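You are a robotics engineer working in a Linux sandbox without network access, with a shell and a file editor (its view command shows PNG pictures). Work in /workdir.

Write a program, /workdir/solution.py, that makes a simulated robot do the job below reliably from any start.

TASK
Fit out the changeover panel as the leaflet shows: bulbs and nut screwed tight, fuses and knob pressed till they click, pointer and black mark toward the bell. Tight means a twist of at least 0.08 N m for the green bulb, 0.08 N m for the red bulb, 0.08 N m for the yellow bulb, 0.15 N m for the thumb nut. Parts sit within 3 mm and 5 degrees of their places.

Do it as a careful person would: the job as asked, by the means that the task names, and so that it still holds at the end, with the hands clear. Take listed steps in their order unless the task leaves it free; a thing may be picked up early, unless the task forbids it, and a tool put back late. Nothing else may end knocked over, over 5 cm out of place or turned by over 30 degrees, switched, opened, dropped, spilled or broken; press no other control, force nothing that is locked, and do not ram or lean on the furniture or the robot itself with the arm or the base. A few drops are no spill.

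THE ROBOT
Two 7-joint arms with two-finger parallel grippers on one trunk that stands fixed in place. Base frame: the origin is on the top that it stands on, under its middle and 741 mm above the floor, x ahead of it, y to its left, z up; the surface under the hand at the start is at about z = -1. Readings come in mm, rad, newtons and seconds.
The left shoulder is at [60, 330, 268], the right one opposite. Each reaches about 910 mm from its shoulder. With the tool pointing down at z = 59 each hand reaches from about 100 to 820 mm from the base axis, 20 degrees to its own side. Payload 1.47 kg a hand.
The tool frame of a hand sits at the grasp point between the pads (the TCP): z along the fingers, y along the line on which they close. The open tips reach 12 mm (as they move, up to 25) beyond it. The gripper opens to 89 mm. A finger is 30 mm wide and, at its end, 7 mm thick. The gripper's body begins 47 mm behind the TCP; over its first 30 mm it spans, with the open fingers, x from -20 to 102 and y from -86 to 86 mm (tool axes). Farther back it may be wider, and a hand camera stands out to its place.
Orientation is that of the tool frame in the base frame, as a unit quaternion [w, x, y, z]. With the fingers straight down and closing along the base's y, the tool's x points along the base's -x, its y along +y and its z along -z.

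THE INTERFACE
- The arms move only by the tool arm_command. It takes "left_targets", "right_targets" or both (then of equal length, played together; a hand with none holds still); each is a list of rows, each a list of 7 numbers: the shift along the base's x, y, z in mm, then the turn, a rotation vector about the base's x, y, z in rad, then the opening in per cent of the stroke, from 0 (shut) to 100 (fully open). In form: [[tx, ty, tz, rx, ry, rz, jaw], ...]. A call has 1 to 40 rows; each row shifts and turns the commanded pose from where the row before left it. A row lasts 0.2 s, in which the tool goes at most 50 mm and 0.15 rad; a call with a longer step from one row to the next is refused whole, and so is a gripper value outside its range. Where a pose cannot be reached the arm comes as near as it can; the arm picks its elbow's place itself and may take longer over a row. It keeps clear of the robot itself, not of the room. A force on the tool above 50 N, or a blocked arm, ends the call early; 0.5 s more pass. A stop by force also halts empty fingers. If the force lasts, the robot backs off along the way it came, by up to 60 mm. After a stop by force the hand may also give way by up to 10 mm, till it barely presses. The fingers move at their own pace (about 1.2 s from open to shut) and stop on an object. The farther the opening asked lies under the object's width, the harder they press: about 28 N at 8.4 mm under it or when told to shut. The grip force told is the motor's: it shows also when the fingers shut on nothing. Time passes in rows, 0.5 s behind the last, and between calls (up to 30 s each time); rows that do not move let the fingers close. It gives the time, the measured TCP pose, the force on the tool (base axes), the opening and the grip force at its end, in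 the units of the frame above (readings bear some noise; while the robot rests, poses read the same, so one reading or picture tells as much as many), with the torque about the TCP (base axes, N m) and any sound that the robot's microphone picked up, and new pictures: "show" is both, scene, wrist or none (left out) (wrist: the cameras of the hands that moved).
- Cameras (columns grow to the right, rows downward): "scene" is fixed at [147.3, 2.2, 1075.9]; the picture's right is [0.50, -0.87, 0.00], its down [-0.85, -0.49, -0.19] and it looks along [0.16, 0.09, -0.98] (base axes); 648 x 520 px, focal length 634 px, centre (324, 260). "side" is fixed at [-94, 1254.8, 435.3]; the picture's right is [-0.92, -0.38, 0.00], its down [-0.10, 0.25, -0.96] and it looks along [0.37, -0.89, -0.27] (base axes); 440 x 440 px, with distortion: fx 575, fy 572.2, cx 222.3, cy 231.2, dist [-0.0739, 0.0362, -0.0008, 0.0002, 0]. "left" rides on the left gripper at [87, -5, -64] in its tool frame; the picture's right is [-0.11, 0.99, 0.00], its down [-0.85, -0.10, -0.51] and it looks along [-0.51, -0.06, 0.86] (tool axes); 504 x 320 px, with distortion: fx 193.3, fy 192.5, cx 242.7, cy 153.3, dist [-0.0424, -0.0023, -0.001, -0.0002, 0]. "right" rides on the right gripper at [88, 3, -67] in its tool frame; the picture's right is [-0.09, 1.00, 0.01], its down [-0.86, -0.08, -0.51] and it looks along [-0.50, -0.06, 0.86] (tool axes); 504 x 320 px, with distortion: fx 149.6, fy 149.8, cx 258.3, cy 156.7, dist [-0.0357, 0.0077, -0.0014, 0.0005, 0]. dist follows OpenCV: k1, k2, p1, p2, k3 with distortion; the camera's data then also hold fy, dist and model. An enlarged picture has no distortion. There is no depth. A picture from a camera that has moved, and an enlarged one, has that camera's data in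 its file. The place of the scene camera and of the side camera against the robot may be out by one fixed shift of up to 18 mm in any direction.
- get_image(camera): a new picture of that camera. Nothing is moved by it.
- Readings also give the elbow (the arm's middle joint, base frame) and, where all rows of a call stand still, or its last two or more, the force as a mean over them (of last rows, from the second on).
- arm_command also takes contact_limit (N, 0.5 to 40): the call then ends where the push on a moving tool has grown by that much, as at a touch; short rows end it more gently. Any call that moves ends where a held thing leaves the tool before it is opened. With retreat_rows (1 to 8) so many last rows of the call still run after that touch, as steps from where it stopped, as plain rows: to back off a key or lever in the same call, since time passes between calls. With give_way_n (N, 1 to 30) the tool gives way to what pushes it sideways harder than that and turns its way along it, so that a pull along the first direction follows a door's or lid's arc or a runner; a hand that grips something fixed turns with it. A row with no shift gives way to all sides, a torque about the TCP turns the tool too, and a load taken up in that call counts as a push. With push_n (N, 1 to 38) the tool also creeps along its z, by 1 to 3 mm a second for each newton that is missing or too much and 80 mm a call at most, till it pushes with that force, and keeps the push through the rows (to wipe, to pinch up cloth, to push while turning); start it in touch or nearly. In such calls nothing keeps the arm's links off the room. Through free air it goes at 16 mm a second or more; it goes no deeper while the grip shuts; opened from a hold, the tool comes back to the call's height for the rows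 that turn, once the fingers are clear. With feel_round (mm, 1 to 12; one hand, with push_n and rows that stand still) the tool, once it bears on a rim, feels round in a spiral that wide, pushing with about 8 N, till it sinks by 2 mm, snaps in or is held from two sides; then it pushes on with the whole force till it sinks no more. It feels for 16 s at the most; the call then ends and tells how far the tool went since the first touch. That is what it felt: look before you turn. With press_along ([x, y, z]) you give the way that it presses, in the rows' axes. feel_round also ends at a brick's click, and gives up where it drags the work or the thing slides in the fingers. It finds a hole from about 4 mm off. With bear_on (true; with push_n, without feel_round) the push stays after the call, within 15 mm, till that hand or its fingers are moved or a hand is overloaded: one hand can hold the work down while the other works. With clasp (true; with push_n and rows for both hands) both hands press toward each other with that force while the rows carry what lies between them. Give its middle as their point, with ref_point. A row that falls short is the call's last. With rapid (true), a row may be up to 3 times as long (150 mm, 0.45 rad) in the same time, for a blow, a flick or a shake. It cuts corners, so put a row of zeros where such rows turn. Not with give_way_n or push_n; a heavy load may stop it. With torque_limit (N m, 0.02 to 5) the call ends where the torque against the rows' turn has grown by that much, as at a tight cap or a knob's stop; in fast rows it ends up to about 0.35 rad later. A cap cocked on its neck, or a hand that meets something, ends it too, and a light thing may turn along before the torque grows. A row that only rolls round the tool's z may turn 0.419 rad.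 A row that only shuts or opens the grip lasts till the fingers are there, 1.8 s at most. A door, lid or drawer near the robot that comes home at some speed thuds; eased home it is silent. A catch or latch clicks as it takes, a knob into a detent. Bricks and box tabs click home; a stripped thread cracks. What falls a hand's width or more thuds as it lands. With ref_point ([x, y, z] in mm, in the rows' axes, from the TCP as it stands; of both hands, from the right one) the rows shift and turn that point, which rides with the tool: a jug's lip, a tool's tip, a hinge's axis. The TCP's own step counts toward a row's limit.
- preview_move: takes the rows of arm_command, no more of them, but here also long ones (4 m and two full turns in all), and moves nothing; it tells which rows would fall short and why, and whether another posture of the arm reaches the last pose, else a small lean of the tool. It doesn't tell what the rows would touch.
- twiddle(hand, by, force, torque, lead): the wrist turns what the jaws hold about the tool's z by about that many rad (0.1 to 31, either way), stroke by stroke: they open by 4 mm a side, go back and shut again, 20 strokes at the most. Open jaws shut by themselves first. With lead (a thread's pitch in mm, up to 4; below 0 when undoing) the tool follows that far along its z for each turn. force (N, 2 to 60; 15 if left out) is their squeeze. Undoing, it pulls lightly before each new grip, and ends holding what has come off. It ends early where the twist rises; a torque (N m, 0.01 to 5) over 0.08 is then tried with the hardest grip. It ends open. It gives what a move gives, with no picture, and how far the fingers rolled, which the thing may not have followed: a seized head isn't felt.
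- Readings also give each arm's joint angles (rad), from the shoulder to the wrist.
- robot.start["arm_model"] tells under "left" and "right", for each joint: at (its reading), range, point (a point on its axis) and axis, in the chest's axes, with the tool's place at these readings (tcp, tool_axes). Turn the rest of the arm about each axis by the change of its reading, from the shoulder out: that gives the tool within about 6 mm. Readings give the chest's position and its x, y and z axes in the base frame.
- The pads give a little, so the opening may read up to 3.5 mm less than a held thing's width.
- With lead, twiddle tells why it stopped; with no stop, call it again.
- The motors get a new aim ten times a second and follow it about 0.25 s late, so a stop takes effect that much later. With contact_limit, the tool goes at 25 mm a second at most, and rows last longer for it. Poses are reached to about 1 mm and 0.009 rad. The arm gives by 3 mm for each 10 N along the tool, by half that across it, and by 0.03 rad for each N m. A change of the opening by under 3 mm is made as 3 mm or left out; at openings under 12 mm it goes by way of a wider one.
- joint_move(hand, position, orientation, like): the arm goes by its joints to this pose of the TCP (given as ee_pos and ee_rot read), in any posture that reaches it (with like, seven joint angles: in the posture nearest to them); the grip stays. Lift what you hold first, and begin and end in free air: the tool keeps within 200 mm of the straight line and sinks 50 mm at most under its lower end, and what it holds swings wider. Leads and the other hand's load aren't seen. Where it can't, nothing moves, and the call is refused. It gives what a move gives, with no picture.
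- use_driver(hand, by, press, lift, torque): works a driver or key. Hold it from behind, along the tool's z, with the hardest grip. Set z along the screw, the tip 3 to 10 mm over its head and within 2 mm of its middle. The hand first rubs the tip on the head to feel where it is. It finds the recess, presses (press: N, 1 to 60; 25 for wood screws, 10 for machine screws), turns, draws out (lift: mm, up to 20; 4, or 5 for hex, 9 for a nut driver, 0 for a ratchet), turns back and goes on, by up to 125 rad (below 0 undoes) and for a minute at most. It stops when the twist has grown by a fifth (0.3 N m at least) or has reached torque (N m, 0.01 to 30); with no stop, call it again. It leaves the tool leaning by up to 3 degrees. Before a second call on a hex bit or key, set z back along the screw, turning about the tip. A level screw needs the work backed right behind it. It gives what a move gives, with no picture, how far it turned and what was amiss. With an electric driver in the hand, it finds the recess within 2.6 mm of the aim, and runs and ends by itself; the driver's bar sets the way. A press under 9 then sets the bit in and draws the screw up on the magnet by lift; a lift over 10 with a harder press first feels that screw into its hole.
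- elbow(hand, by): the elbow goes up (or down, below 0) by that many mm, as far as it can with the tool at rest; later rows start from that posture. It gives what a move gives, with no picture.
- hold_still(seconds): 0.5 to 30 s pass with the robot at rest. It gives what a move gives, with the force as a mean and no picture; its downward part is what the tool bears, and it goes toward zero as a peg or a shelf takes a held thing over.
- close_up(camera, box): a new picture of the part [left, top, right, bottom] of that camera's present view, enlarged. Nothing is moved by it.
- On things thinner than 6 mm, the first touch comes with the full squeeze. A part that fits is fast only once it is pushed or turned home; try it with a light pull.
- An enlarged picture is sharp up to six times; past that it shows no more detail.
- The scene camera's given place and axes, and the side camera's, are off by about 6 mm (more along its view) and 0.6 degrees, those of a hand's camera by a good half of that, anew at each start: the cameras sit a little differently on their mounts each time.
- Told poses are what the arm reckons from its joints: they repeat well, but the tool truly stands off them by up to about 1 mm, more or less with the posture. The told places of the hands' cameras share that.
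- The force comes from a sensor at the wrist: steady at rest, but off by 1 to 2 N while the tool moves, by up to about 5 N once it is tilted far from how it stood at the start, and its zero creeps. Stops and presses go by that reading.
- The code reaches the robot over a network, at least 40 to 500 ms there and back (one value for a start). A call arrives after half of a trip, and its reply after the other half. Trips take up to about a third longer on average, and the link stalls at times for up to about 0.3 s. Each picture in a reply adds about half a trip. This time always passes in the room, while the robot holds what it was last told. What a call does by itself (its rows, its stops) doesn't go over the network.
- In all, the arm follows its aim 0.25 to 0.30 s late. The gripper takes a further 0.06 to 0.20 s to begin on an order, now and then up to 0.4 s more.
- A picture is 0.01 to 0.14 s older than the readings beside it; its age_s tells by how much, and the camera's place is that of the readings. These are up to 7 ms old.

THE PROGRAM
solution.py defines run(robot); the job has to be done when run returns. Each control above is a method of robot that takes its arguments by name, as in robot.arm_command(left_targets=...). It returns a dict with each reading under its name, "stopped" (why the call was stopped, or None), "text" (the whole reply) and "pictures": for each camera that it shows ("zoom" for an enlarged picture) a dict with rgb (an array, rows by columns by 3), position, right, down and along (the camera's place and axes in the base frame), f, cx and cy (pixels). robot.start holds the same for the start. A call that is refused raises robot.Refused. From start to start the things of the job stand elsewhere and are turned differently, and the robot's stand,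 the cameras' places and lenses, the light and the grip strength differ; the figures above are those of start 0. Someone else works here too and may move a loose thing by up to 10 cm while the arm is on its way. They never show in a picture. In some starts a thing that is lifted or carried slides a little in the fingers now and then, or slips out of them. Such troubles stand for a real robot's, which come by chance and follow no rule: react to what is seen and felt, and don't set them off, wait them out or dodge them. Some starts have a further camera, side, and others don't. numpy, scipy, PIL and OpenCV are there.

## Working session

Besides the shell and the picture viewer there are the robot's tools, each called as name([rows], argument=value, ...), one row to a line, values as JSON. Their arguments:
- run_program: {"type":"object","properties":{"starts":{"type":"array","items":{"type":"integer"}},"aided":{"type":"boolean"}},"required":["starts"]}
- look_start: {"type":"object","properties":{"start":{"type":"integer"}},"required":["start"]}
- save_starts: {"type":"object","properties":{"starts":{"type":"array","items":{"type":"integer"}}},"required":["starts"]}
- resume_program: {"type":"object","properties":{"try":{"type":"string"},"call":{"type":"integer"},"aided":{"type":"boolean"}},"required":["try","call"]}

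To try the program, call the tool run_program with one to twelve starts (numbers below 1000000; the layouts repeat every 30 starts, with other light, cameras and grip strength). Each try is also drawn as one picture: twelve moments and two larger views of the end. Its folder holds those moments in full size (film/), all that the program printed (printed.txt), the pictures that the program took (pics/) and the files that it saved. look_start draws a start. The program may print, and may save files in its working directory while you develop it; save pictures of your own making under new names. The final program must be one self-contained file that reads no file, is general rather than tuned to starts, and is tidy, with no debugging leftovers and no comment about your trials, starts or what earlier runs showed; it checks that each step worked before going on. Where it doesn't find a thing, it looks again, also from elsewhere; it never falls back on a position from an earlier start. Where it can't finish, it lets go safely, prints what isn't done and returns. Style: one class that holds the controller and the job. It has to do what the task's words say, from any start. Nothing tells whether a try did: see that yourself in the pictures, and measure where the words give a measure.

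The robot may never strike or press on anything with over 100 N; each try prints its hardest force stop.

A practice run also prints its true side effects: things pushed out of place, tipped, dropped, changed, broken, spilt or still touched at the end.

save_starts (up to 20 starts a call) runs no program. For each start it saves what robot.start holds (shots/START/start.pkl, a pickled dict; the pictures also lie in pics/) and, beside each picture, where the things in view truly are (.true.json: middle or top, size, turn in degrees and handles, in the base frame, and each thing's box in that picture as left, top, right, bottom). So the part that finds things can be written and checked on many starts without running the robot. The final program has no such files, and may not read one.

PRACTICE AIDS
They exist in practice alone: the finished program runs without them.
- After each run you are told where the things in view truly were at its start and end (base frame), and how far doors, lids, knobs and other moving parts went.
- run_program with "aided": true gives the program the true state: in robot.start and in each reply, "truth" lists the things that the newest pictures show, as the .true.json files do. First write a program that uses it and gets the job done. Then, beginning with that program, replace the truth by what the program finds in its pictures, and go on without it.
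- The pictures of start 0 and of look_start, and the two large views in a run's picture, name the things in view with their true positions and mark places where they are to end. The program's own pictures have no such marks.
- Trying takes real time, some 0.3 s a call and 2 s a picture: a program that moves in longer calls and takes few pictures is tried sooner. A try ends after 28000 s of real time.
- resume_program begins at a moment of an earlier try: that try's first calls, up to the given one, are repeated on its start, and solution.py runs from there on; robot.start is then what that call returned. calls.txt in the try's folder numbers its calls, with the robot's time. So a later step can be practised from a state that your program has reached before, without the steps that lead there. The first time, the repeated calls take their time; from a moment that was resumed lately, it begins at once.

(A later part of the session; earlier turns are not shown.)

View /workdir/pics/a.png

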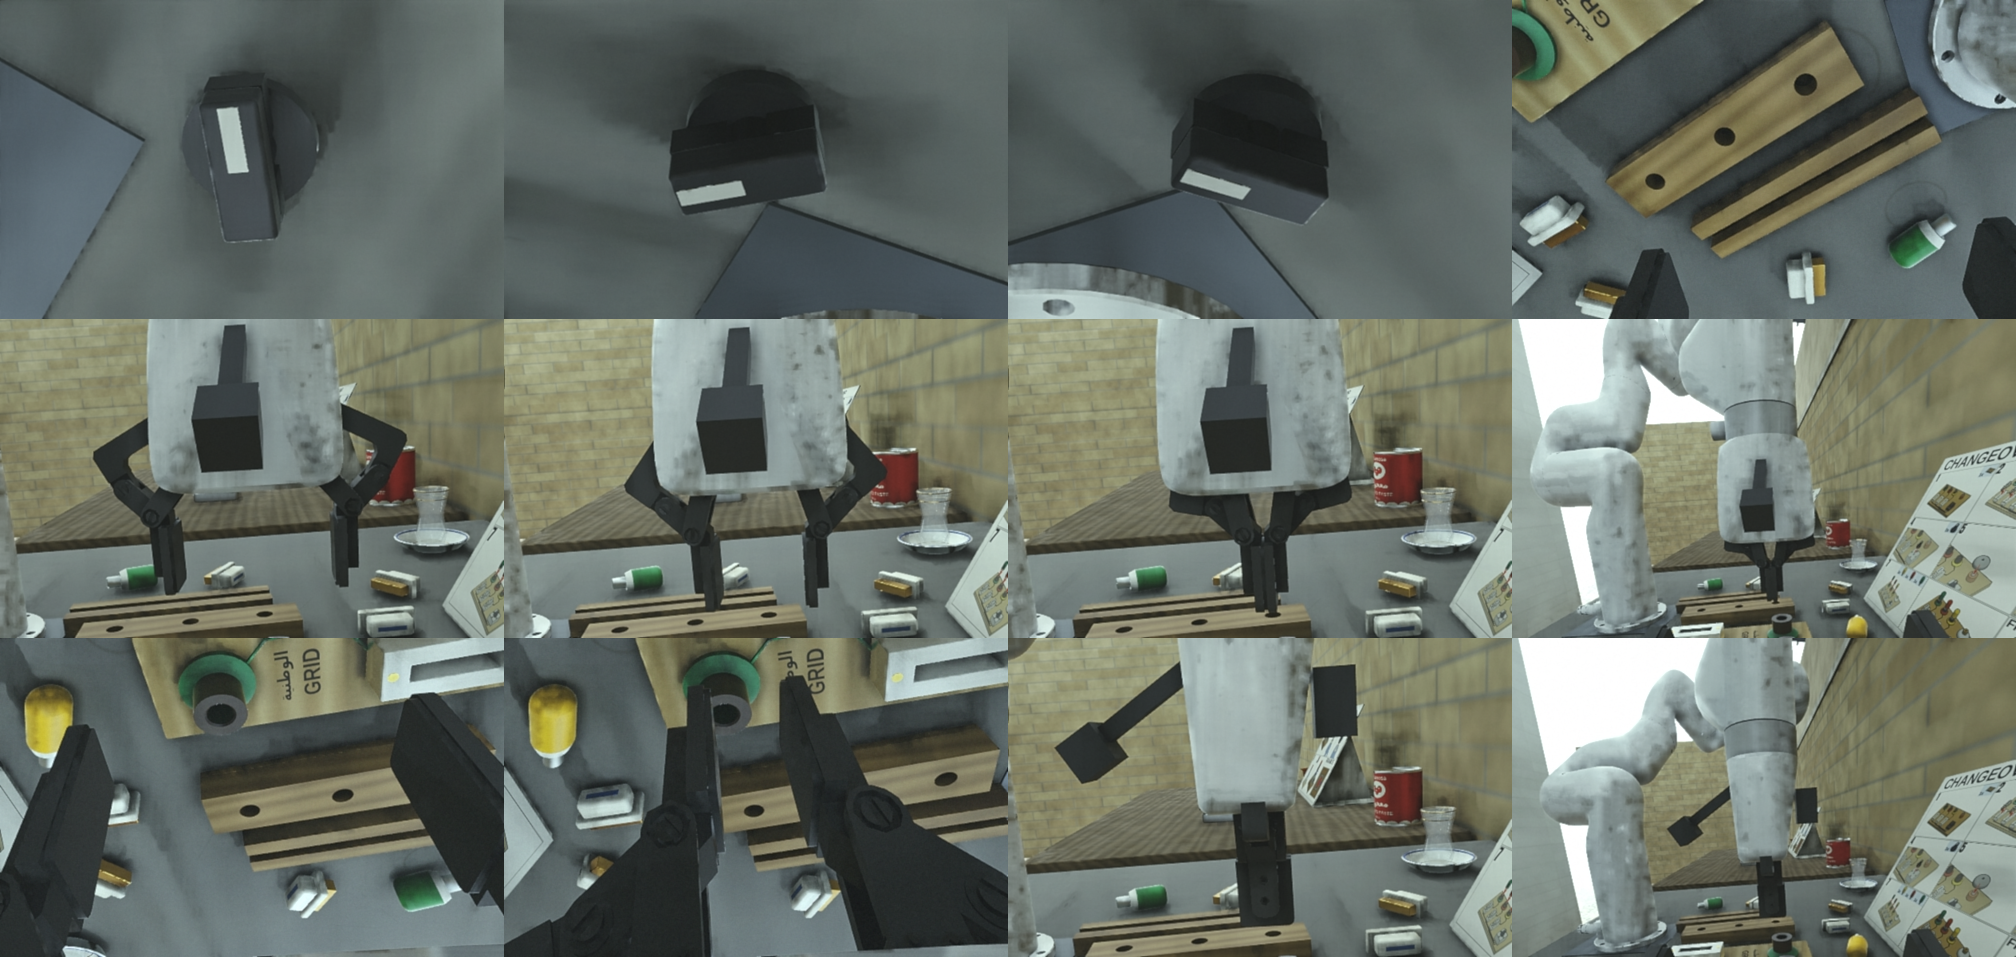

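```bash
cd /workdir; mkdir -p src; cat > src/a_head.py <<'E'
"""Fits out the changeover panel with two arms, in the order of its leaflet.

Lengths are in mm, angles in rad unless a name says degrees, and a pose is a 4 x 4 matrix.
The functions model the kit, the cameras and the arms; the class Fitter does the job.
"""
import itertools
import re
from types import SimpleNamespace

import cv2
import numpy as np
from scipy import ndimage
from scipy.spatial import ConvexHull
from scipy.spatial.transform import Rotation

# ---------------------------------------------------------------- poses

X, Y, Z = np.eye(3)
DOWN = np.diag([-1.0, 1.0, -1.0, 1.0])


def shift(*offset):
    pose = np.eye(4)
    pose[:3, 3] = offset
    return pose


def spin(vector):
    pose = np.eye(4)
    pose[:3, :3] = cv2.Rodrigues(np.array(vector, float))[0]
    return pose


def turn(axis, degrees):
    return spin(axis * np.radians(degrees))


def inverse(pose):
    back = np.eye(4)
    back[:3, :3] = pose[:3, :3].T
    back[:3, 3] = -pose[:3, :3].T @ pose[:3, 3]
    return back


def apply(pose, points):
    return np.asarray(points, float) @ pose[:3, :3].T + pose[:3, 3]


def nudged(pose, step):
    """The pose shifted by step[:3] and turned about its own origin by step[3:], in outer axes."""
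    moved = spin(step[3:6]) @ pose
    moved[:3, 3] = pose[:3, 3] + step[:3]
    return moved


def step_to(start, goal):
    """The step that nudges start into goal."""
    rotation = Rotation.from_matrix(goal[:3, :3] @ start[:3, :3].T).as_rotvec()
    return np.r_[goal[:3, 3] - start[:3, 3], rotation]


def norm(vectors):
    return np.linalg.norm(vectors, axis=-1)


def heading(vector):
    return np.degrees(np.arctan2(vector[1], vector[0]))


def degrees_between(a, b):
    return np.degrees(np.arccos(np.clip(np.dot(a, b) / norm(a) / norm(b), -1, 1)))


def raised(pose, height):
    return shift(0, 0, height) @ pose


# ---------------------------------------------------------------- shapes

def box(width, length, bottom, top, x=0.0, y=0.0, rounding=0.0):
    """Corner points of a box, or of a flat rectangle where bottom and top agree."""
    half = np.array([width, length, top - bottom]) / 2
    signs = np.array(list(itertools.product((-1, 1), repeat=3)))
    bulges = np.array(list(itertools.product((0, 1), repeat=3))[1:], float)
    bulges *= rounding / norm(bulges)[:, None]
    points = (signs[:, None] * (half - rounding + bulges)).reshape(-1, 3)
    return (points if rounding else points[::len(bulges)]) + [x, y, (top + bottom) / 2]


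def lathe(*profile, x=0.0, y=0.0, sides=32):
    """Points of a round body from its (radius, height) pairs; one pair makes a flat disc."""
    angles = np.arange(sides) * 2 * np.pi / sides
    return np.vstack([np.c_[x + r * np.cos(angles), y + r * np.sin(angles), np.full(sides, z)]
                      for r, z in profile])


def hull_planes(points):
    """Rows [normal, offset] of a convex body's faces; a point inside gives values below zero."""
    return np.unique(ConvexHull(points).equations.round(3), axis=0)


def shape(solids, marks=(), hidden=()):
    """A model made of convex solids, flat marks on them, and solids that only hide things."""
    pieces = [*solids, *marks]
    ends = np.cumsum([len(piece) for piece in pieces])
    return SimpleNamespace(points=np.vstack(pieces), spans=list(zip([0, *ends], ends)),
                           solids=[*solids, *hidden],
                           hulls=[hull_planes(solid) for solid in (*solids, *hidden)])

E
cat > src/c_vision.py <<'E'

# ---------------------------------------------------------------- fitting shapes to pictures

def camera_pose(picture):
    pose = shift(*picture["position"])
    u, _, vt = np.linalg.svd(np.array([picture["right"], picture["down"], picture["along"]]).T)
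    pose[:3, :3] = u @ vt
    return pose


def make_view(picture, pose, screens=()):
    """An enlarged picture with its camera's pose and the convex solids (camera frame) in its way."""
    rgb = np.asarray(picture["rgb"], np.float32)
    tone = cv2.GaussianBlur(np.log(rgb + 30), (0, 0), 0.8)
    return SimpleNamespace(rgb=rgb, tone=tone, pose=pose, f=picture["f"],
                           centre=np.array([picture["cx"], picture["cy"]]) - 0.5,
                           size=np.array(rgb.shape[1::-1]),
                           screens=[hull_planes(screen) for screen in screens])


def project(view, points):
    """Pixels of points that are given in the camera's frame."""
    return view.centre + view.f * points[..., :2] / np.maximum(points[..., 2:], 5.0)


def pixels_of(view, points):
    return project(view, apply(inverse(view.pose), points))


def in_picture(view, pixels, margin=3):
    return ((pixels > margin) & (pixels < view.size - 1 - margin)).all(-1)


def sample(image, pixels):
    grid = np.asarray(pixels, np.float32).reshape(len(pixels), -1, 2)
    values = cv2.remap(image, grid, None, cv2.INTER_LINEAR, borderMode=cv2.BORDER_REPLICATE)
    return values.reshape(pixels.shape[:-1] + image.shape[2:])


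def behind(hulls, eye, points, skin):
    """Which points a convex solid, shrunk by skin, hides from the eye."""
    hidden = np.zeros(len(points), bool)
    for planes in hulls:
        near = planes[:, :3] @ eye + planes[:, 3] + skin
        far = points @ planes[:, :3].T + planes[:, 3] + skin
        open_to_doubt = np.flatnonzero(~((near > 0) & (far > 0)).any(1))
        far = far[open_to_doubt]
        crossing = near / (near - far + 1e-12)
        enter = np.where(near > 0, crossing, 0).max(1)
        leave = np.where(far > 0, crossing, 1).min(1)
        hidden[open_to_doubt[enter < leave]] = True
    return hidden


def outline(model, placed, view, spacing=4.0):
    """Samples along the visible edges of a model that is placed in the camera's frame."""
    seen = apply(placed, model.points)
    pixels = project(view, seen)
    firsts, seconds, shares, pieces = [], [], [], []
    for piece, (low, high) in enumerate(model.spans):
        ring = low + cv2.convexHull(pixels[low:high].astype(np.float32), returnPoints=False)[:, 0]
        after = np.roll(ring, -1)
        lengths = np.minimum(norm(pixels[after] - pixels[ring]), 1500.0) + 1e-9
        run = np.cumsum(lengths)
        count = max(8, int(run[-1] / spacing))
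        stations = (np.arange(count) + 0.5) * run[-1] / count
        side = np.searchsorted(run, stations)
        firsts.append(ring[side])
        seconds.append(after[side])
        shares.append(1 - (run[side] - stations) / lengths[side])
        pieces.append(np.full(count, piece))
    first, second, share, piece = map(np.concatenate, (firsts, seconds, shares, pieces))
    points = seen[first] + share[:, None] * (seen[second] - seen[first])
    keep = in_picture(view, project(view, points)) & (np.minimum(seen[first, 2], seen[second, 2]) > 5)
    back = inverse(placed)
    keep[keep] = ~behind(model.hulls, back[:3, 3], apply(back, points[keep]), 0.15)
    keep[keep] = ~behind(view.screens, np.zeros(3), points[keep], 0.0)
    along = (pixels[second] - pixels[first])[keep]
    normals = np.c_[along[:, 1], -along[:, 0]] / (norm(along)[:, None] + 1e-9)
    return SimpleNamespace(first=first[keep], second=second[keep], share=share[keep, None],
                           piece=piece[keep], normals=normals, pixels=project(view, points[keep]),
                           scale=view.f / points[keep, 2])


def nearest_edges(view, edges, reach):
    """For each sample, the offset (pixels) and strength (0 to 1) of the best edge across it."""
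    reach = np.maximum(reach * edges.scale, 1.5)[:, None]
    half = int(min(reach.max(), 40)) + 2
    offsets = np.arange(-half, half + 0.1, 0.5)
    tangents = edges.normals[:, ::-1] * [1, -1]
    line = edges.pixels[:, None] + offsets[:, None] * edges.normals[:, None]
    tone = sum(sample(view.tone, line + k * tangents[:, None]) for k in (-1.5, 0, 1.5)) / 3
    slope = norm(tone[:, 2:] - tone[:, :-2])
    before, here, after = slope[:, :-2], slope[:, 1:-1], slope[:, 2:]
    offsets = offsets[2:-2]
    strength = np.clip(here - 0.015, 0, None) / (here + 0.08) * ((here >= before) & (here > after))
    merit = strength * np.exp(-0.5 * (offsets / reach) ** 2) * (np.abs(offsets) <= reach + 0.5)
    best = np.arange(len(merit)), merit.argmax(1)
    bend = np.minimum(before[best] - 2 * here[best] + after[best], -1e-9)
    fine = np.clip(0.25 * (before[best] - after[best]) / bend, -0.25, 0.25)
    return offsets[best[1]] + fine, strength[best] * (merit[best] > 0)


def adjust(sightings, spread, reaches, spacing=4.0):
    """Finds the unknowns that lay model edges on picture edges.

    sightings(unknowns) lists (model, its pose in the camera's frame, view); the unknowns start
    at zero and are believed within spread. Edges are sought as far (mm) as each of reaches in
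    turn. Gives the unknowns and, for each sighting, how well it matches, from 0 to 1.
    """
    spread = np.asarray(spread, float)
    free = np.flatnonzero(spread)
    unknowns = np.zeros(len(spread))

    def misses(values, targets):
        found = []
        for (model, placed, view), (edges, goal, _) in zip(sightings(values), targets):
            points = model.points[edges.first] * (1 - edges.share) + model.points[edges.second] * edges.share
            found.append((project(view, apply(placed, points)) * edges.normals).sum(1) - goal)
        return found

    for reach in reaches:
        targets = []
        for model, placed, view in sightings(unknowns):
            edges = outline(model, placed, view, spacing)
            offset, strength = nearest_edges(view, edges, reach) if len(edges.pixels) else np.zeros((2, 0))
            targets.append((edges, (edges.pixels * edges.normals).sum(1) + offset, strength))
        miss = np.concatenate(misses(unknowns, targets))
        strength = np.concatenate([target[2] for target in targets])
        width = np.maximum(0.3 * reach * np.concatenate([target[0].scale for target in targets]), 0.5)
        slopes = np.array([np.concatenate(misses(unknowns + 1e-3 * spread * (np.arange(len(spread)) == k),
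                                                 targets)) - miss for k in free]).T / 1e-3
        step = np.zeros(len(free))
        for _ in range(5):
            weight = 0.2 * strength / width ** 2 / (1 + ((miss + slopes @ step) / width / 2) ** 2) ** 2
            step = -np.linalg.solve(slopes.T * weight @ slopes + np.eye(len(free)),
                                    slopes.T @ (weight * miss) + unknowns[free] / spread[free])
        unknowns[free] += step * spread[free]
    matches = [np.sum(np.minimum(2 * target[2], 1) * np.exp(-0.5 * (miss / 1.2) ** 2)) / max(len(miss), 25)
               for miss, target in zip(misses(unknowns, targets), targets)]
    return unknowns, matches

E
cat > dev/measure.py <<'E'
import sys,pickle,time
exec(open('src/a_head.py').read()); exec(open('src/c_vision.py').read())
from PIL import Image
np.set_printoptions(precision=2,suppress=True,linewidth=200)
def LV(p):
    z=pickle.load(open(f'runs/{p}.pkl','rb')); v=make_view(z,camera_pose(z)); v.hand=z['hand']; v.name=p; return v
def draw(model,placed,view):
    im=cv2.resize(view.rgb.astype(np.uint8),None,fx=2,fy=2,interpolation=cv2.INTER_CUBIC); e=outline(model,placed,view)
    for p in e.pixels: cv2.circle(im,tuple(int(round(16*(2*a+.5))) for a in p),14,(255,0,255),-1,cv2.LINE_AA,4)
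    return im
def lazy(fn):
    cache={}
    def f(d):
        s,m,h=fn(SimpleNamespace(**d)); pieces=[*s,*m]
        key=tuple(np.round(list(d.values()),0))
        if key not in cache: cache[key]=shape(s,m,h)
        o=SimpleNamespace(**vars(cache[key])); o.points=np.vstack(pieces); o.make=lambda: shape(s,m,h); return o
    return f
_outline=outline
def outline(model,*a): return _outline(model.make() if hasattr(model,'make') else model,*a)
def panel(p):
    s=[box(330,220,0,p.top,rounding=p.pr)];m=[]
    for x in(p.x0,p.x1,p.x2):
        s+=[lathe((p.rr,p.top),(p.rr,p.rz),x=x,y=p.sy),lathe((p.sr,p.rz),(p.sr,p.sz),x=x,y=p.sy),box(p.bw,p.bl,p.top,p.bz,x,p.by)]
        m+=[lathe((p.sr,p.sz),x=x,y=p.sy),lathe((p.hr,p.sz),x=x,y=p.sy),box(p.bw,p.bl,p.bz,p.bz,x,p.by),box(p.slw,p.sll,p.bz,p.bz,x,p.by)]
        m+=[lathe((p.dr,p.bz+.2),x=x,y=p.by+k*p.dy) for k in(-1,1)]
    s+=[box(p.ww,p.wl,p.top,p.wz,p.wx,p.wy,1.0),lathe((p.shr,p.wz),(p.shr,p.shz-1),(p.shr-1,p.shz),x=p.wx,y=p.wy)]
    m+=[lathe((p.wdr,p.wz+.2),x=p.wx+i*p.wdx,y=p.wy+j*p.wdy) for i in(-1,0,1) for j in(-1,1)]
    s+=[lathe((p.cr,p.top),(p.cr,p.cz),x=p.px,y=p.py),lathe((p.nr,p.cz),(p.nr,p.nz),x=p.px,y=p.py),lathe((p.tr,p.nz),(p.tr,p.tz-1),(p.tr-1,p.tz),x=p.px,y=p.py)]
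    m+=[lathe((p.cr,p.cz),x=p.px,y=p.py),lathe((p.nr,p.nz),x=p.px,y=p.py)]
    return s,m,[]
if __name__=='__main__':
    P=dict(top=18,pr=1,x0=-125,x1=-60,x2=5,sy=68,rr=21,rz=21,sr=14,sz=45,hr=7.5,bw=30,bl=70,bz=40,by=-52,slw=10,sll=45,dr=2.8,dy=30,ww=47,wl=59,wz=46,wx=110,wy=-52,shr=3,shz=63,wdr=3,wdx=14,wdy=20.5,px=110,py=62,cr=17,cz=37,nr=7,nz=51,tr=3,tz=65)
    views=[LV(f'003_start0/{n}{k}') for n in('switch','post','socket','base') for k in range(4)]+[LV(f'004_start0/panel{k}{j}') for k in range(4) for j in('','_0','_1','_2','_3')]
    mk=lazy(panel); T0=shift(299,65,-1)@turn(Z,-85); keys=list(P)
    def sg(x):
        m=mk({k:P[k]+x[18+i] for i,k in enumerate(keys)}); T=nudged(T0,x[:6])
        c={'left':nudged(np.eye(4),x[6:12]),'right':nudged(np.eye(4),x[12:18])}
        return [(m,inverse(v.pose@c[v.hand])@T,v) for v in views]
    t=time.time()
    x,ms=adjust(sg,[1,1,.3,.001,.001,.01]+([3]*3+[.007]*3)*2+[1]*len(keys),[5,4,3,2,2,1.5,1,1,.7,.7],6)
    print(time.time()-t,x[:18],np.array(ms)); print({k:round(float(P[k]+x[18+i]),2) for i,k in enumerate(keys)})
    pickle.dump(x[:18],open('dev/cal0.pkl','wb'))
    S=sg(x); Image.fromarray(np.vstack([np.hstack([draw(*S[i]) for i in r]) for r in[(3,5),(9,13)]])).save('pics/a.png')
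E
python3 dev/measure.py
```

```text
4.500705718994141 [-0.58 -0.81  1.36 -0.    0.    0.   -2.82  1.15 -1.65 -0.    0.01  0.01  1.93  1.16  3.37  0.   -0.   -0.01] [0.94 0.89 0.75 0.67 0.7  0.89 0.87 0.87 0.81 0.75 0.73 0.63 0.81 0.81 0.72 0.76 0.87 0.85 0.87 0.86 0.59 0.86 0.83 0.9  0.73 0.8  0.9  0.79 0.85 0.8  0.82 0.87 0.84 0.84 0.94 0.92]
{'top': 20.76, 'pr': 1.93, 'x0': -124.7, 'x1': -57.79, 'x2': 9.15, 'sy': 69.84, 'rr': 21.85, 'rz': 29.72, 'sr': 13.92, 'sz': 47.79, 'hr': 8.08, 'bw': 31.94, 'bl': 71.95, 'bz': 40.27, 'by': -50.22, 'slw': 10.57, 'sll': 43.73, 'dr': 2.53, 'dy': 31.01, 'ww': 46.2, 'wl': 58.32, 'wz': 46.36, 'wx': 107.97, 'wy': -50.06, 'shr': 2.92, 'shz': 63.31, 'wdr': 3.02, 'wdx': 14.03, 'wdy': 20.03, 'px': 107.89, 'py': 63.95, 'cr': 17.04, 'cz': 38.48, 'nr': 7.08, 'nz': 50.56, 'tr': 2.82, 'tz': 63.67}
```

View /workdir/pics/a.png

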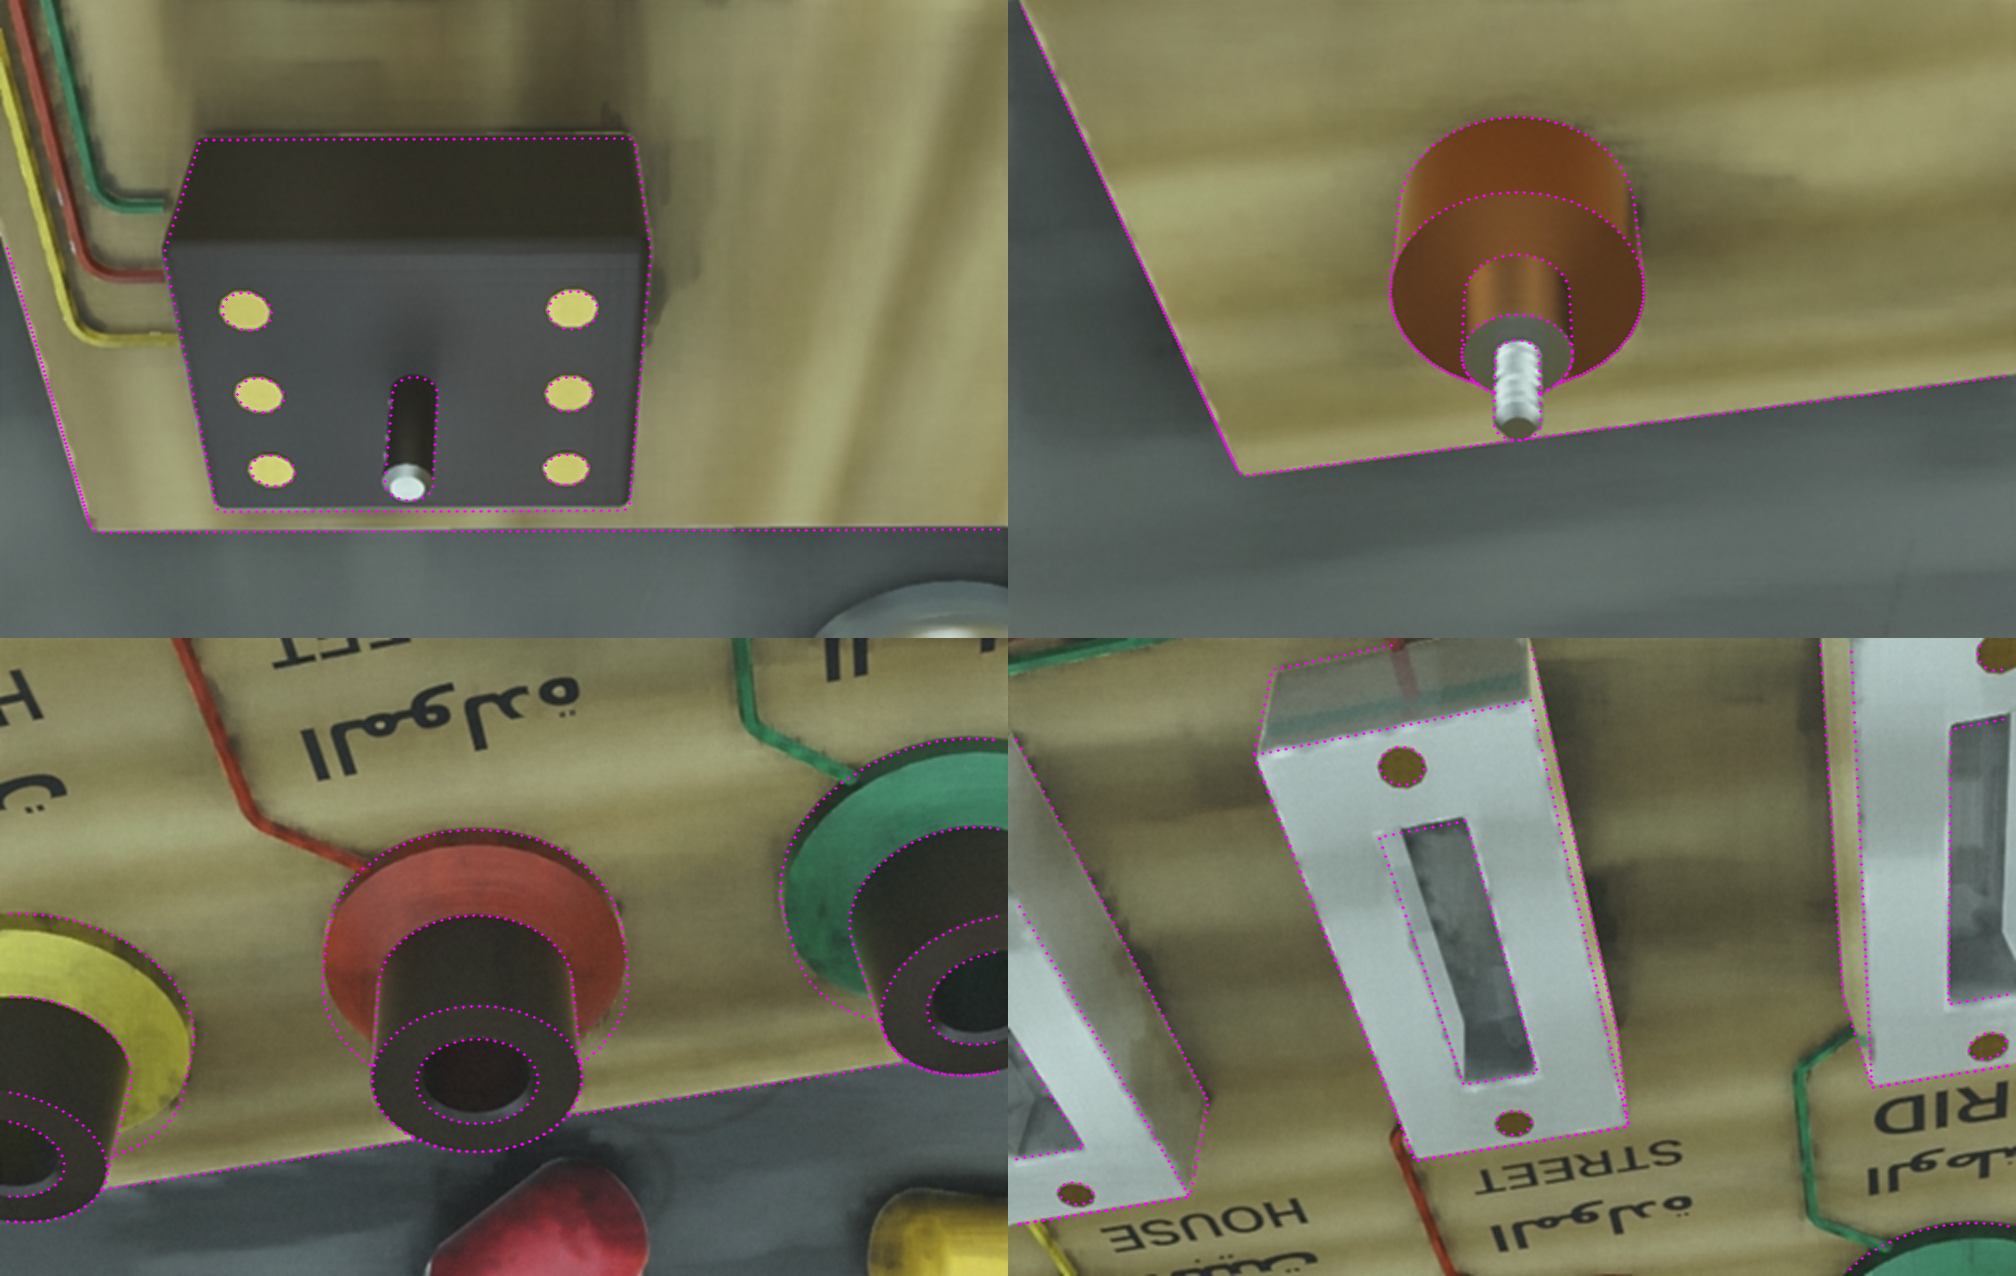

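```bash
cd /workdir; python3 - <<'E'
s=open('dev/measure.py').read()
s=s.replace("lathe((p.rr,p.top),(p.rr,p.rz),x=x,y=p.sy)","lathe((p.rr,p.top),(p.rr,p.rz0),(p.rr2,p.rz),x=x,y=p.sy)")
s=s.replace("m+=[lathe((p.sr,p.sz),x=x,y=p.sy),","m+=[lathe((p.rr,p.rz0),x=x,y=p.sy),lathe((p.sr,p.sz),x=x,y=p.sy),")
s=s.replace("box(p.ww,p.wl,p.top,p.wz,p.wx,p.wy,1.0)","box(p.ww,p.wl,p.top,p.wz,p.wx,p.wy,p.wr)")
s=s.replace("(p.tr,p.tz-1),(p.tr-1,p.tz)","(p.tr,p.tz0),(p.tr2,p.tz)").replace("(p.shr,p.shz-1),(p.shr-1,p.shz)","(p.shr,p.shz0),(p.shr2,p.shz)").replace("m+=[lathe((p.cr,p.cz)","m+=[lathe((p.tr2,p.tz),x=p.px,y=p.py),lathe((p.shr2,p.shz),x=p.wx,y=p.wy),lathe((p.cr,p.cz)")
import re
s=re.sub(r"P=dict\(top=18.*\n","P=dict(top=20,pr=1.5,x0=-125,x1=-58,x2=9,sy=70,rr=22,rz0=24,rr2=14.5,rz=29,sr=14,sz=47.5,hr=8,bw=32,bl=72,bz=40,by=-50,slw=10.5,sll=43.7,dr=2.5,dy=31,ww=46,wl=58,wz=46,wx=108,wy=-50,wr=1.5,shr=3,shz=63,shz0=62,shr2=2,wdr=3,wdx=14,wdy=20,px=108,py=64,cr=17,cz=38,nr=7,nz=50,tr=3,tz=64,tz0=63,tr2=2)\n",s)
open('dev/measure.py','w').write(s)
E
python3 dev/measure.py
cat > dev/measure2.py <<'E'
exec(open('dev/measure.py').read().split("if __name__")[0])
cal=pickle.load(open('dev/cal0.pkl','rb')); C={'left':nudged(np.eye(4),cal[6:12]),'right':nudged(np.eye(4),cal[12:18])}
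ims=[]
def go(fn,P,T0,names,sp,show):
    views=[LV(n) for n in names]; mk=lazy(fn); keys=list(P); n=len(views)
    def sg(x):
        m=mk({k:P[k]+x[6+3*n+i] for i,k in enumerate(keys)}); T=nudged(T0,x[:6])
        return [(m,inverse(shift(*x[6+3*i:9+3*i])@v.pose@C[v.hand])@T,v) for i,v in enumerate(views)]
    x,ms=adjust(sg,list(sp)+[.15]*3*n+[.7]*len(keys),[3,2,2,1.5,1,1,.7,.7,.5],3)
    print(fn.__name__,x[:3],np.degrees(x[3:6]),x[6:6+3*n],np.array(ms)); print({k:round(float(P[k]+x[6+3*n+i]),2) for i,k in enumerate(keys)})
    S=sg(x); ims.extend(draw(*S[i])[40:600,200:800] for i in show)
def fuse(p): return [box(p.bw,p.bl,0,p.bz,rounding=p.br),box(22,52,p.bz,p.fz,rounding=p.fr),box(p.hw,p.hl,p.fz,36,rounding=p.hr)],[],[]
def bulb(p): return [lathe((p.r0-1,0),(p.r0,1),(p.r0,p.z1)),lathe((p.r1,p.z1),(p.r,p.z2)),lathe((p.r,p.z2),(p.r,p.z3),(p.r4,56),(p.r5,59.5),(p.r6,p.z6))],[],[]
def cover(p): return [box(54,66,0,30)],[box(54,66,30,30),lathe((p.hr,30)),box(p.a,p.a,30.2,30.2,p.mx,0),box(p.a,p.a,30.2,30.2,-p.mx,0),box(p.a,p.a,30.2,30.2,0,-p.my),box(p.bw,p.bl,30.2,30.2,0,p.by)],[]
def gong(p): return [lathe((p.r,0),(p.r1,5),(p.r2,10),(p.r3,14),(18,p.z4),(10,p.z5),(p.hr,p.z))],[lathe((p.hr,p.z))],[]
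def nut(p): return [lathe((p.r,0),(p.r,p.z))],[lathe((p.r,p.z)),lathe((p.hr,p.z))],[]
def knob(p): return [lathe((p.r,0),(p.r,p.z1)),box(p.w1,p.l1,p.z1,p.z2),box(p.w,p.l,p.z2,p.z,rounding=p.rr)],[box(p.mw,p.ml,p.z+.2,p.z+.2,0,p.my)],[]
def holes(p): return [box(45,200,0,24)],[box(45,200,24,24)]+[lathe((p.r,24),y=k*p.d) for k in(-1,0,1)],[]
def groove(p): return [box(44,210,0,19)],[box(p.w,210,19,19,k*(22-p.w/2)) for k in(-1,1)],[]
N=lambda n,k=4,r='003':[f'{r}_start0/{n}{i}' for i in range(k)]
go(fuse,dict(bw=10,bl=43,bz=12,br=.8,fz=20,fr=2,hw=18,hl=38,hr=2),shift(287,487,10)@turn(Z,-21+180)@turn(Y,-90)@shift(0,0,-18),N('fuse'),[1,1,1,.02,.02,.02],[1,2])
go(bulb,dict(r0=7,z1=15,r1=11,z2=23,r=14,z3=53,r4=13,r5=10,r6=5,z6=61),shift(470,228,13)@turn(Z,-108)@turn(Y,90)@shift(0,0,-30.5),N('bulb'),[1,1,1,.02,.02,.02],[0])
go(cover,dict(hr=4,a=6.5,mx=22,my=26,bw=6,bl=11,by=26),shift(336,-282,-1)@turn(Z,-85),N('cover'),[1,1,1,0,0,.02],[1])
go(gong,dict(r=28,r1=27.5,r2=26,r3=23,z4=17,z5=19,z=20,hr=3.3),shift(373,-163,-1),N('gong'),[1,1,1,0,0,0],[1])
go(nut,dict(r=11.2,z=14,hr=3),shift(434,-318,-1),N('nut'),[1,1,1,0,0,0],[])
go(knob,dict(r=15,z1=4,w1=12,l1=32,z2=12,w=11,l=32,z=21,rr=1.5,mw=4,ml=13,my=8),shift(160,-250,-1)@turn(Z,38),N('knob',3,'004'),[1,1,1,0,0,.02],[1])
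go(holes,dict(r=7.5,d=65),shift(275,310,-1)@turn(Z,-82),N('blocks',2,'004'),[1,1,1,0,0,.02],[])
go(groove,dict(w=16),shift(242,382,-1)@turn(Z,-82),N('blocks',2,'004'),[1,1,1,0,0,.02],[])
Image.fromarray(np.vstack([np.hstack(ims[:3]),np.hstack(ims[3:])])).save('pics/a.png')
E
python3 dev/measure2.py
```

```text
5.174499988555908 [-0.6  -0.81  0.81 -0.    0.    0.   -2.8   1.18 -1.66 -0.    0.    0.01  2.14  1.44  3.48  0.   -0.   -0.01] [0.96 0.92 0.82 0.63 0.65 0.89 0.86 0.88 0.93 0.81 0.8  0.68 0.78 0.78 0.69 0.75 0.86 0.91 0.84 0.88 0.58 0.86 0.87 0.9  0.79 0.81 0.89 0.8  0.85 0.81 0.8  0.88 0.87 0.83 0.94 0.93]
{'top': 21.41, 'pr': 2.05, 'x0': -124.7, 'x1': -57.78, 'x2': 9.14, 'sy': 69.89, 'rr': 22.0, 'rz0': 25.13, 'rr2': 14.5, 'rz': 30.4, 'sr': 13.94, 'sz': 48.32, 'hr': 8.07, 'bw': 31.95, 'bl': 71.97, 'bz': 40.84, 'by': -50.19, 'slw': 10.57, 'sll': 43.63, 'dr': 3.67, 'dy': 32.5, 'ww': 46.48, 'wl': 58.59, 'wz': 47.13, 'wx': 107.98, 'wy': -49.98, 'wr': 1.81, 'shr': 2.96, 'shz': 62.89, 'shz0': 62.0, 'shr2': 2.95, 'wdr': 3.02, 'wdx': 14.0, 'wdy': 20.02, 'px': 107.86, 'py': 63.99, 'cr': 17.03, 'cz': 39.11, 'nr': 7.07, 'nz': 51.18, 'tr': 2.85, 'tz': 64.21, 'tz0': 62.74, 'tr2': 1.95}
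fuse [ 0.31 -0.37 -0.02] [0.05 0.18 0.14] [ 0.16  0.06  0.14  0.08  0.07 -0.03 -0.21 -0.   -0.05 -0.03 -0.12 -0.05] [0.94 0.87 0.96 0.87]
{'bw': 9.96, 'bl': 43.9, 'bz': 11.88, 'br': 1.14, 'fz': 19.98, 'fr': 1.8, 'hw': 16.32, 'hl': 39.97, 'hr': 2.84}
bulb [-0.41 -1.98 -0.26] [-0.04  0.22 -0.35] [ 0.23 -0.25 -0.04  0.02  0.21 -0.02 -0.15  0.09  0.11 -0.09 -0.01 -0.05] [0.94 0.91 0.92 0.89]
{'r0': 6.85, 'z1': 15.27, 'r1': 11.07, 'z2': 23.53, 'r': 14.13, 'z3': 53.12, 'r4': 13.74, 'r5': 10.82, 'r6': 5.62, 'z6': 60.59}
cover [ 0.08  0.01 -0.15] [0.   0.   0.11] [-0.28  0.16 -0.23  0.23 -0.15  0.   -0.23  0.04  0.2   0.28 -0.05  0.03] [0.98 0.9  0.89 0.91]
{'hr': 4.36, 'a': 6.95, 'mx': 22.01, 'my': 24.99, 'bw': 6.92, 'bl': 11.88, 'by': 25.59}
gong [-0.64 -0.08  0.17] [0. 0. 0.] [-0.04 -0.08 -0.01 -0.06  0.15 -0.11 -0.28  0.08 -0.01  0.39 -0.15  0.12] [0.96 0.83 0.95 0.86]
{'r': 28.19, 'r1': 28.13, 'r2': 27.99, 'r3': 25.77, 'z4': 17.0, 'z5': 19.0, 'z': 19.91, 'hr': 3.18}
nut [-0.49 -0.65  0.15] [0. 0. 0.] [ 0.02  0.05 -0.04  0.13 -0.14  0.2  -0.38  0.12 -0.12  0.24 -0.02 -0.04] [0.96 0.88 0.87 0.93]
{'r': 11.51, 'z': 13.77, 'hr': 3.09}
knob [-0.2   0.03  0.79] [0.  0.  0.4] [-0.03  0.19 -0.08 -0.02 -0.15  0.03  0.05 -0.04  0.04] [0.69 0.67 0.71]
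{'r': 15.35, 'z1': 4.58, 'w1': 11.87, 'l1': 32.03, 'z2': 11.32, 'w': 11.77, 'l': 32.02, 'z': 20.67, 'rr': 1.46, 'mw': 4.35, 'ml': 14.27, 'my': 7.98}
holes [ 0.48 -0.9  -0.02] [ 0.    0.   -0.08] [-0.1   0.04  0.01  0.09 -0.02 -0.01] [0.96 0.98]
{'r': 7.39, 'd': 67.78}
groove [ 0.02 -0.65 -0.5 ] [0.  0.  0.3] [-0.07 -0.    0.05  0.07  0.02 -0.04] [0.9  0.96]
{'w': 16.46}
```

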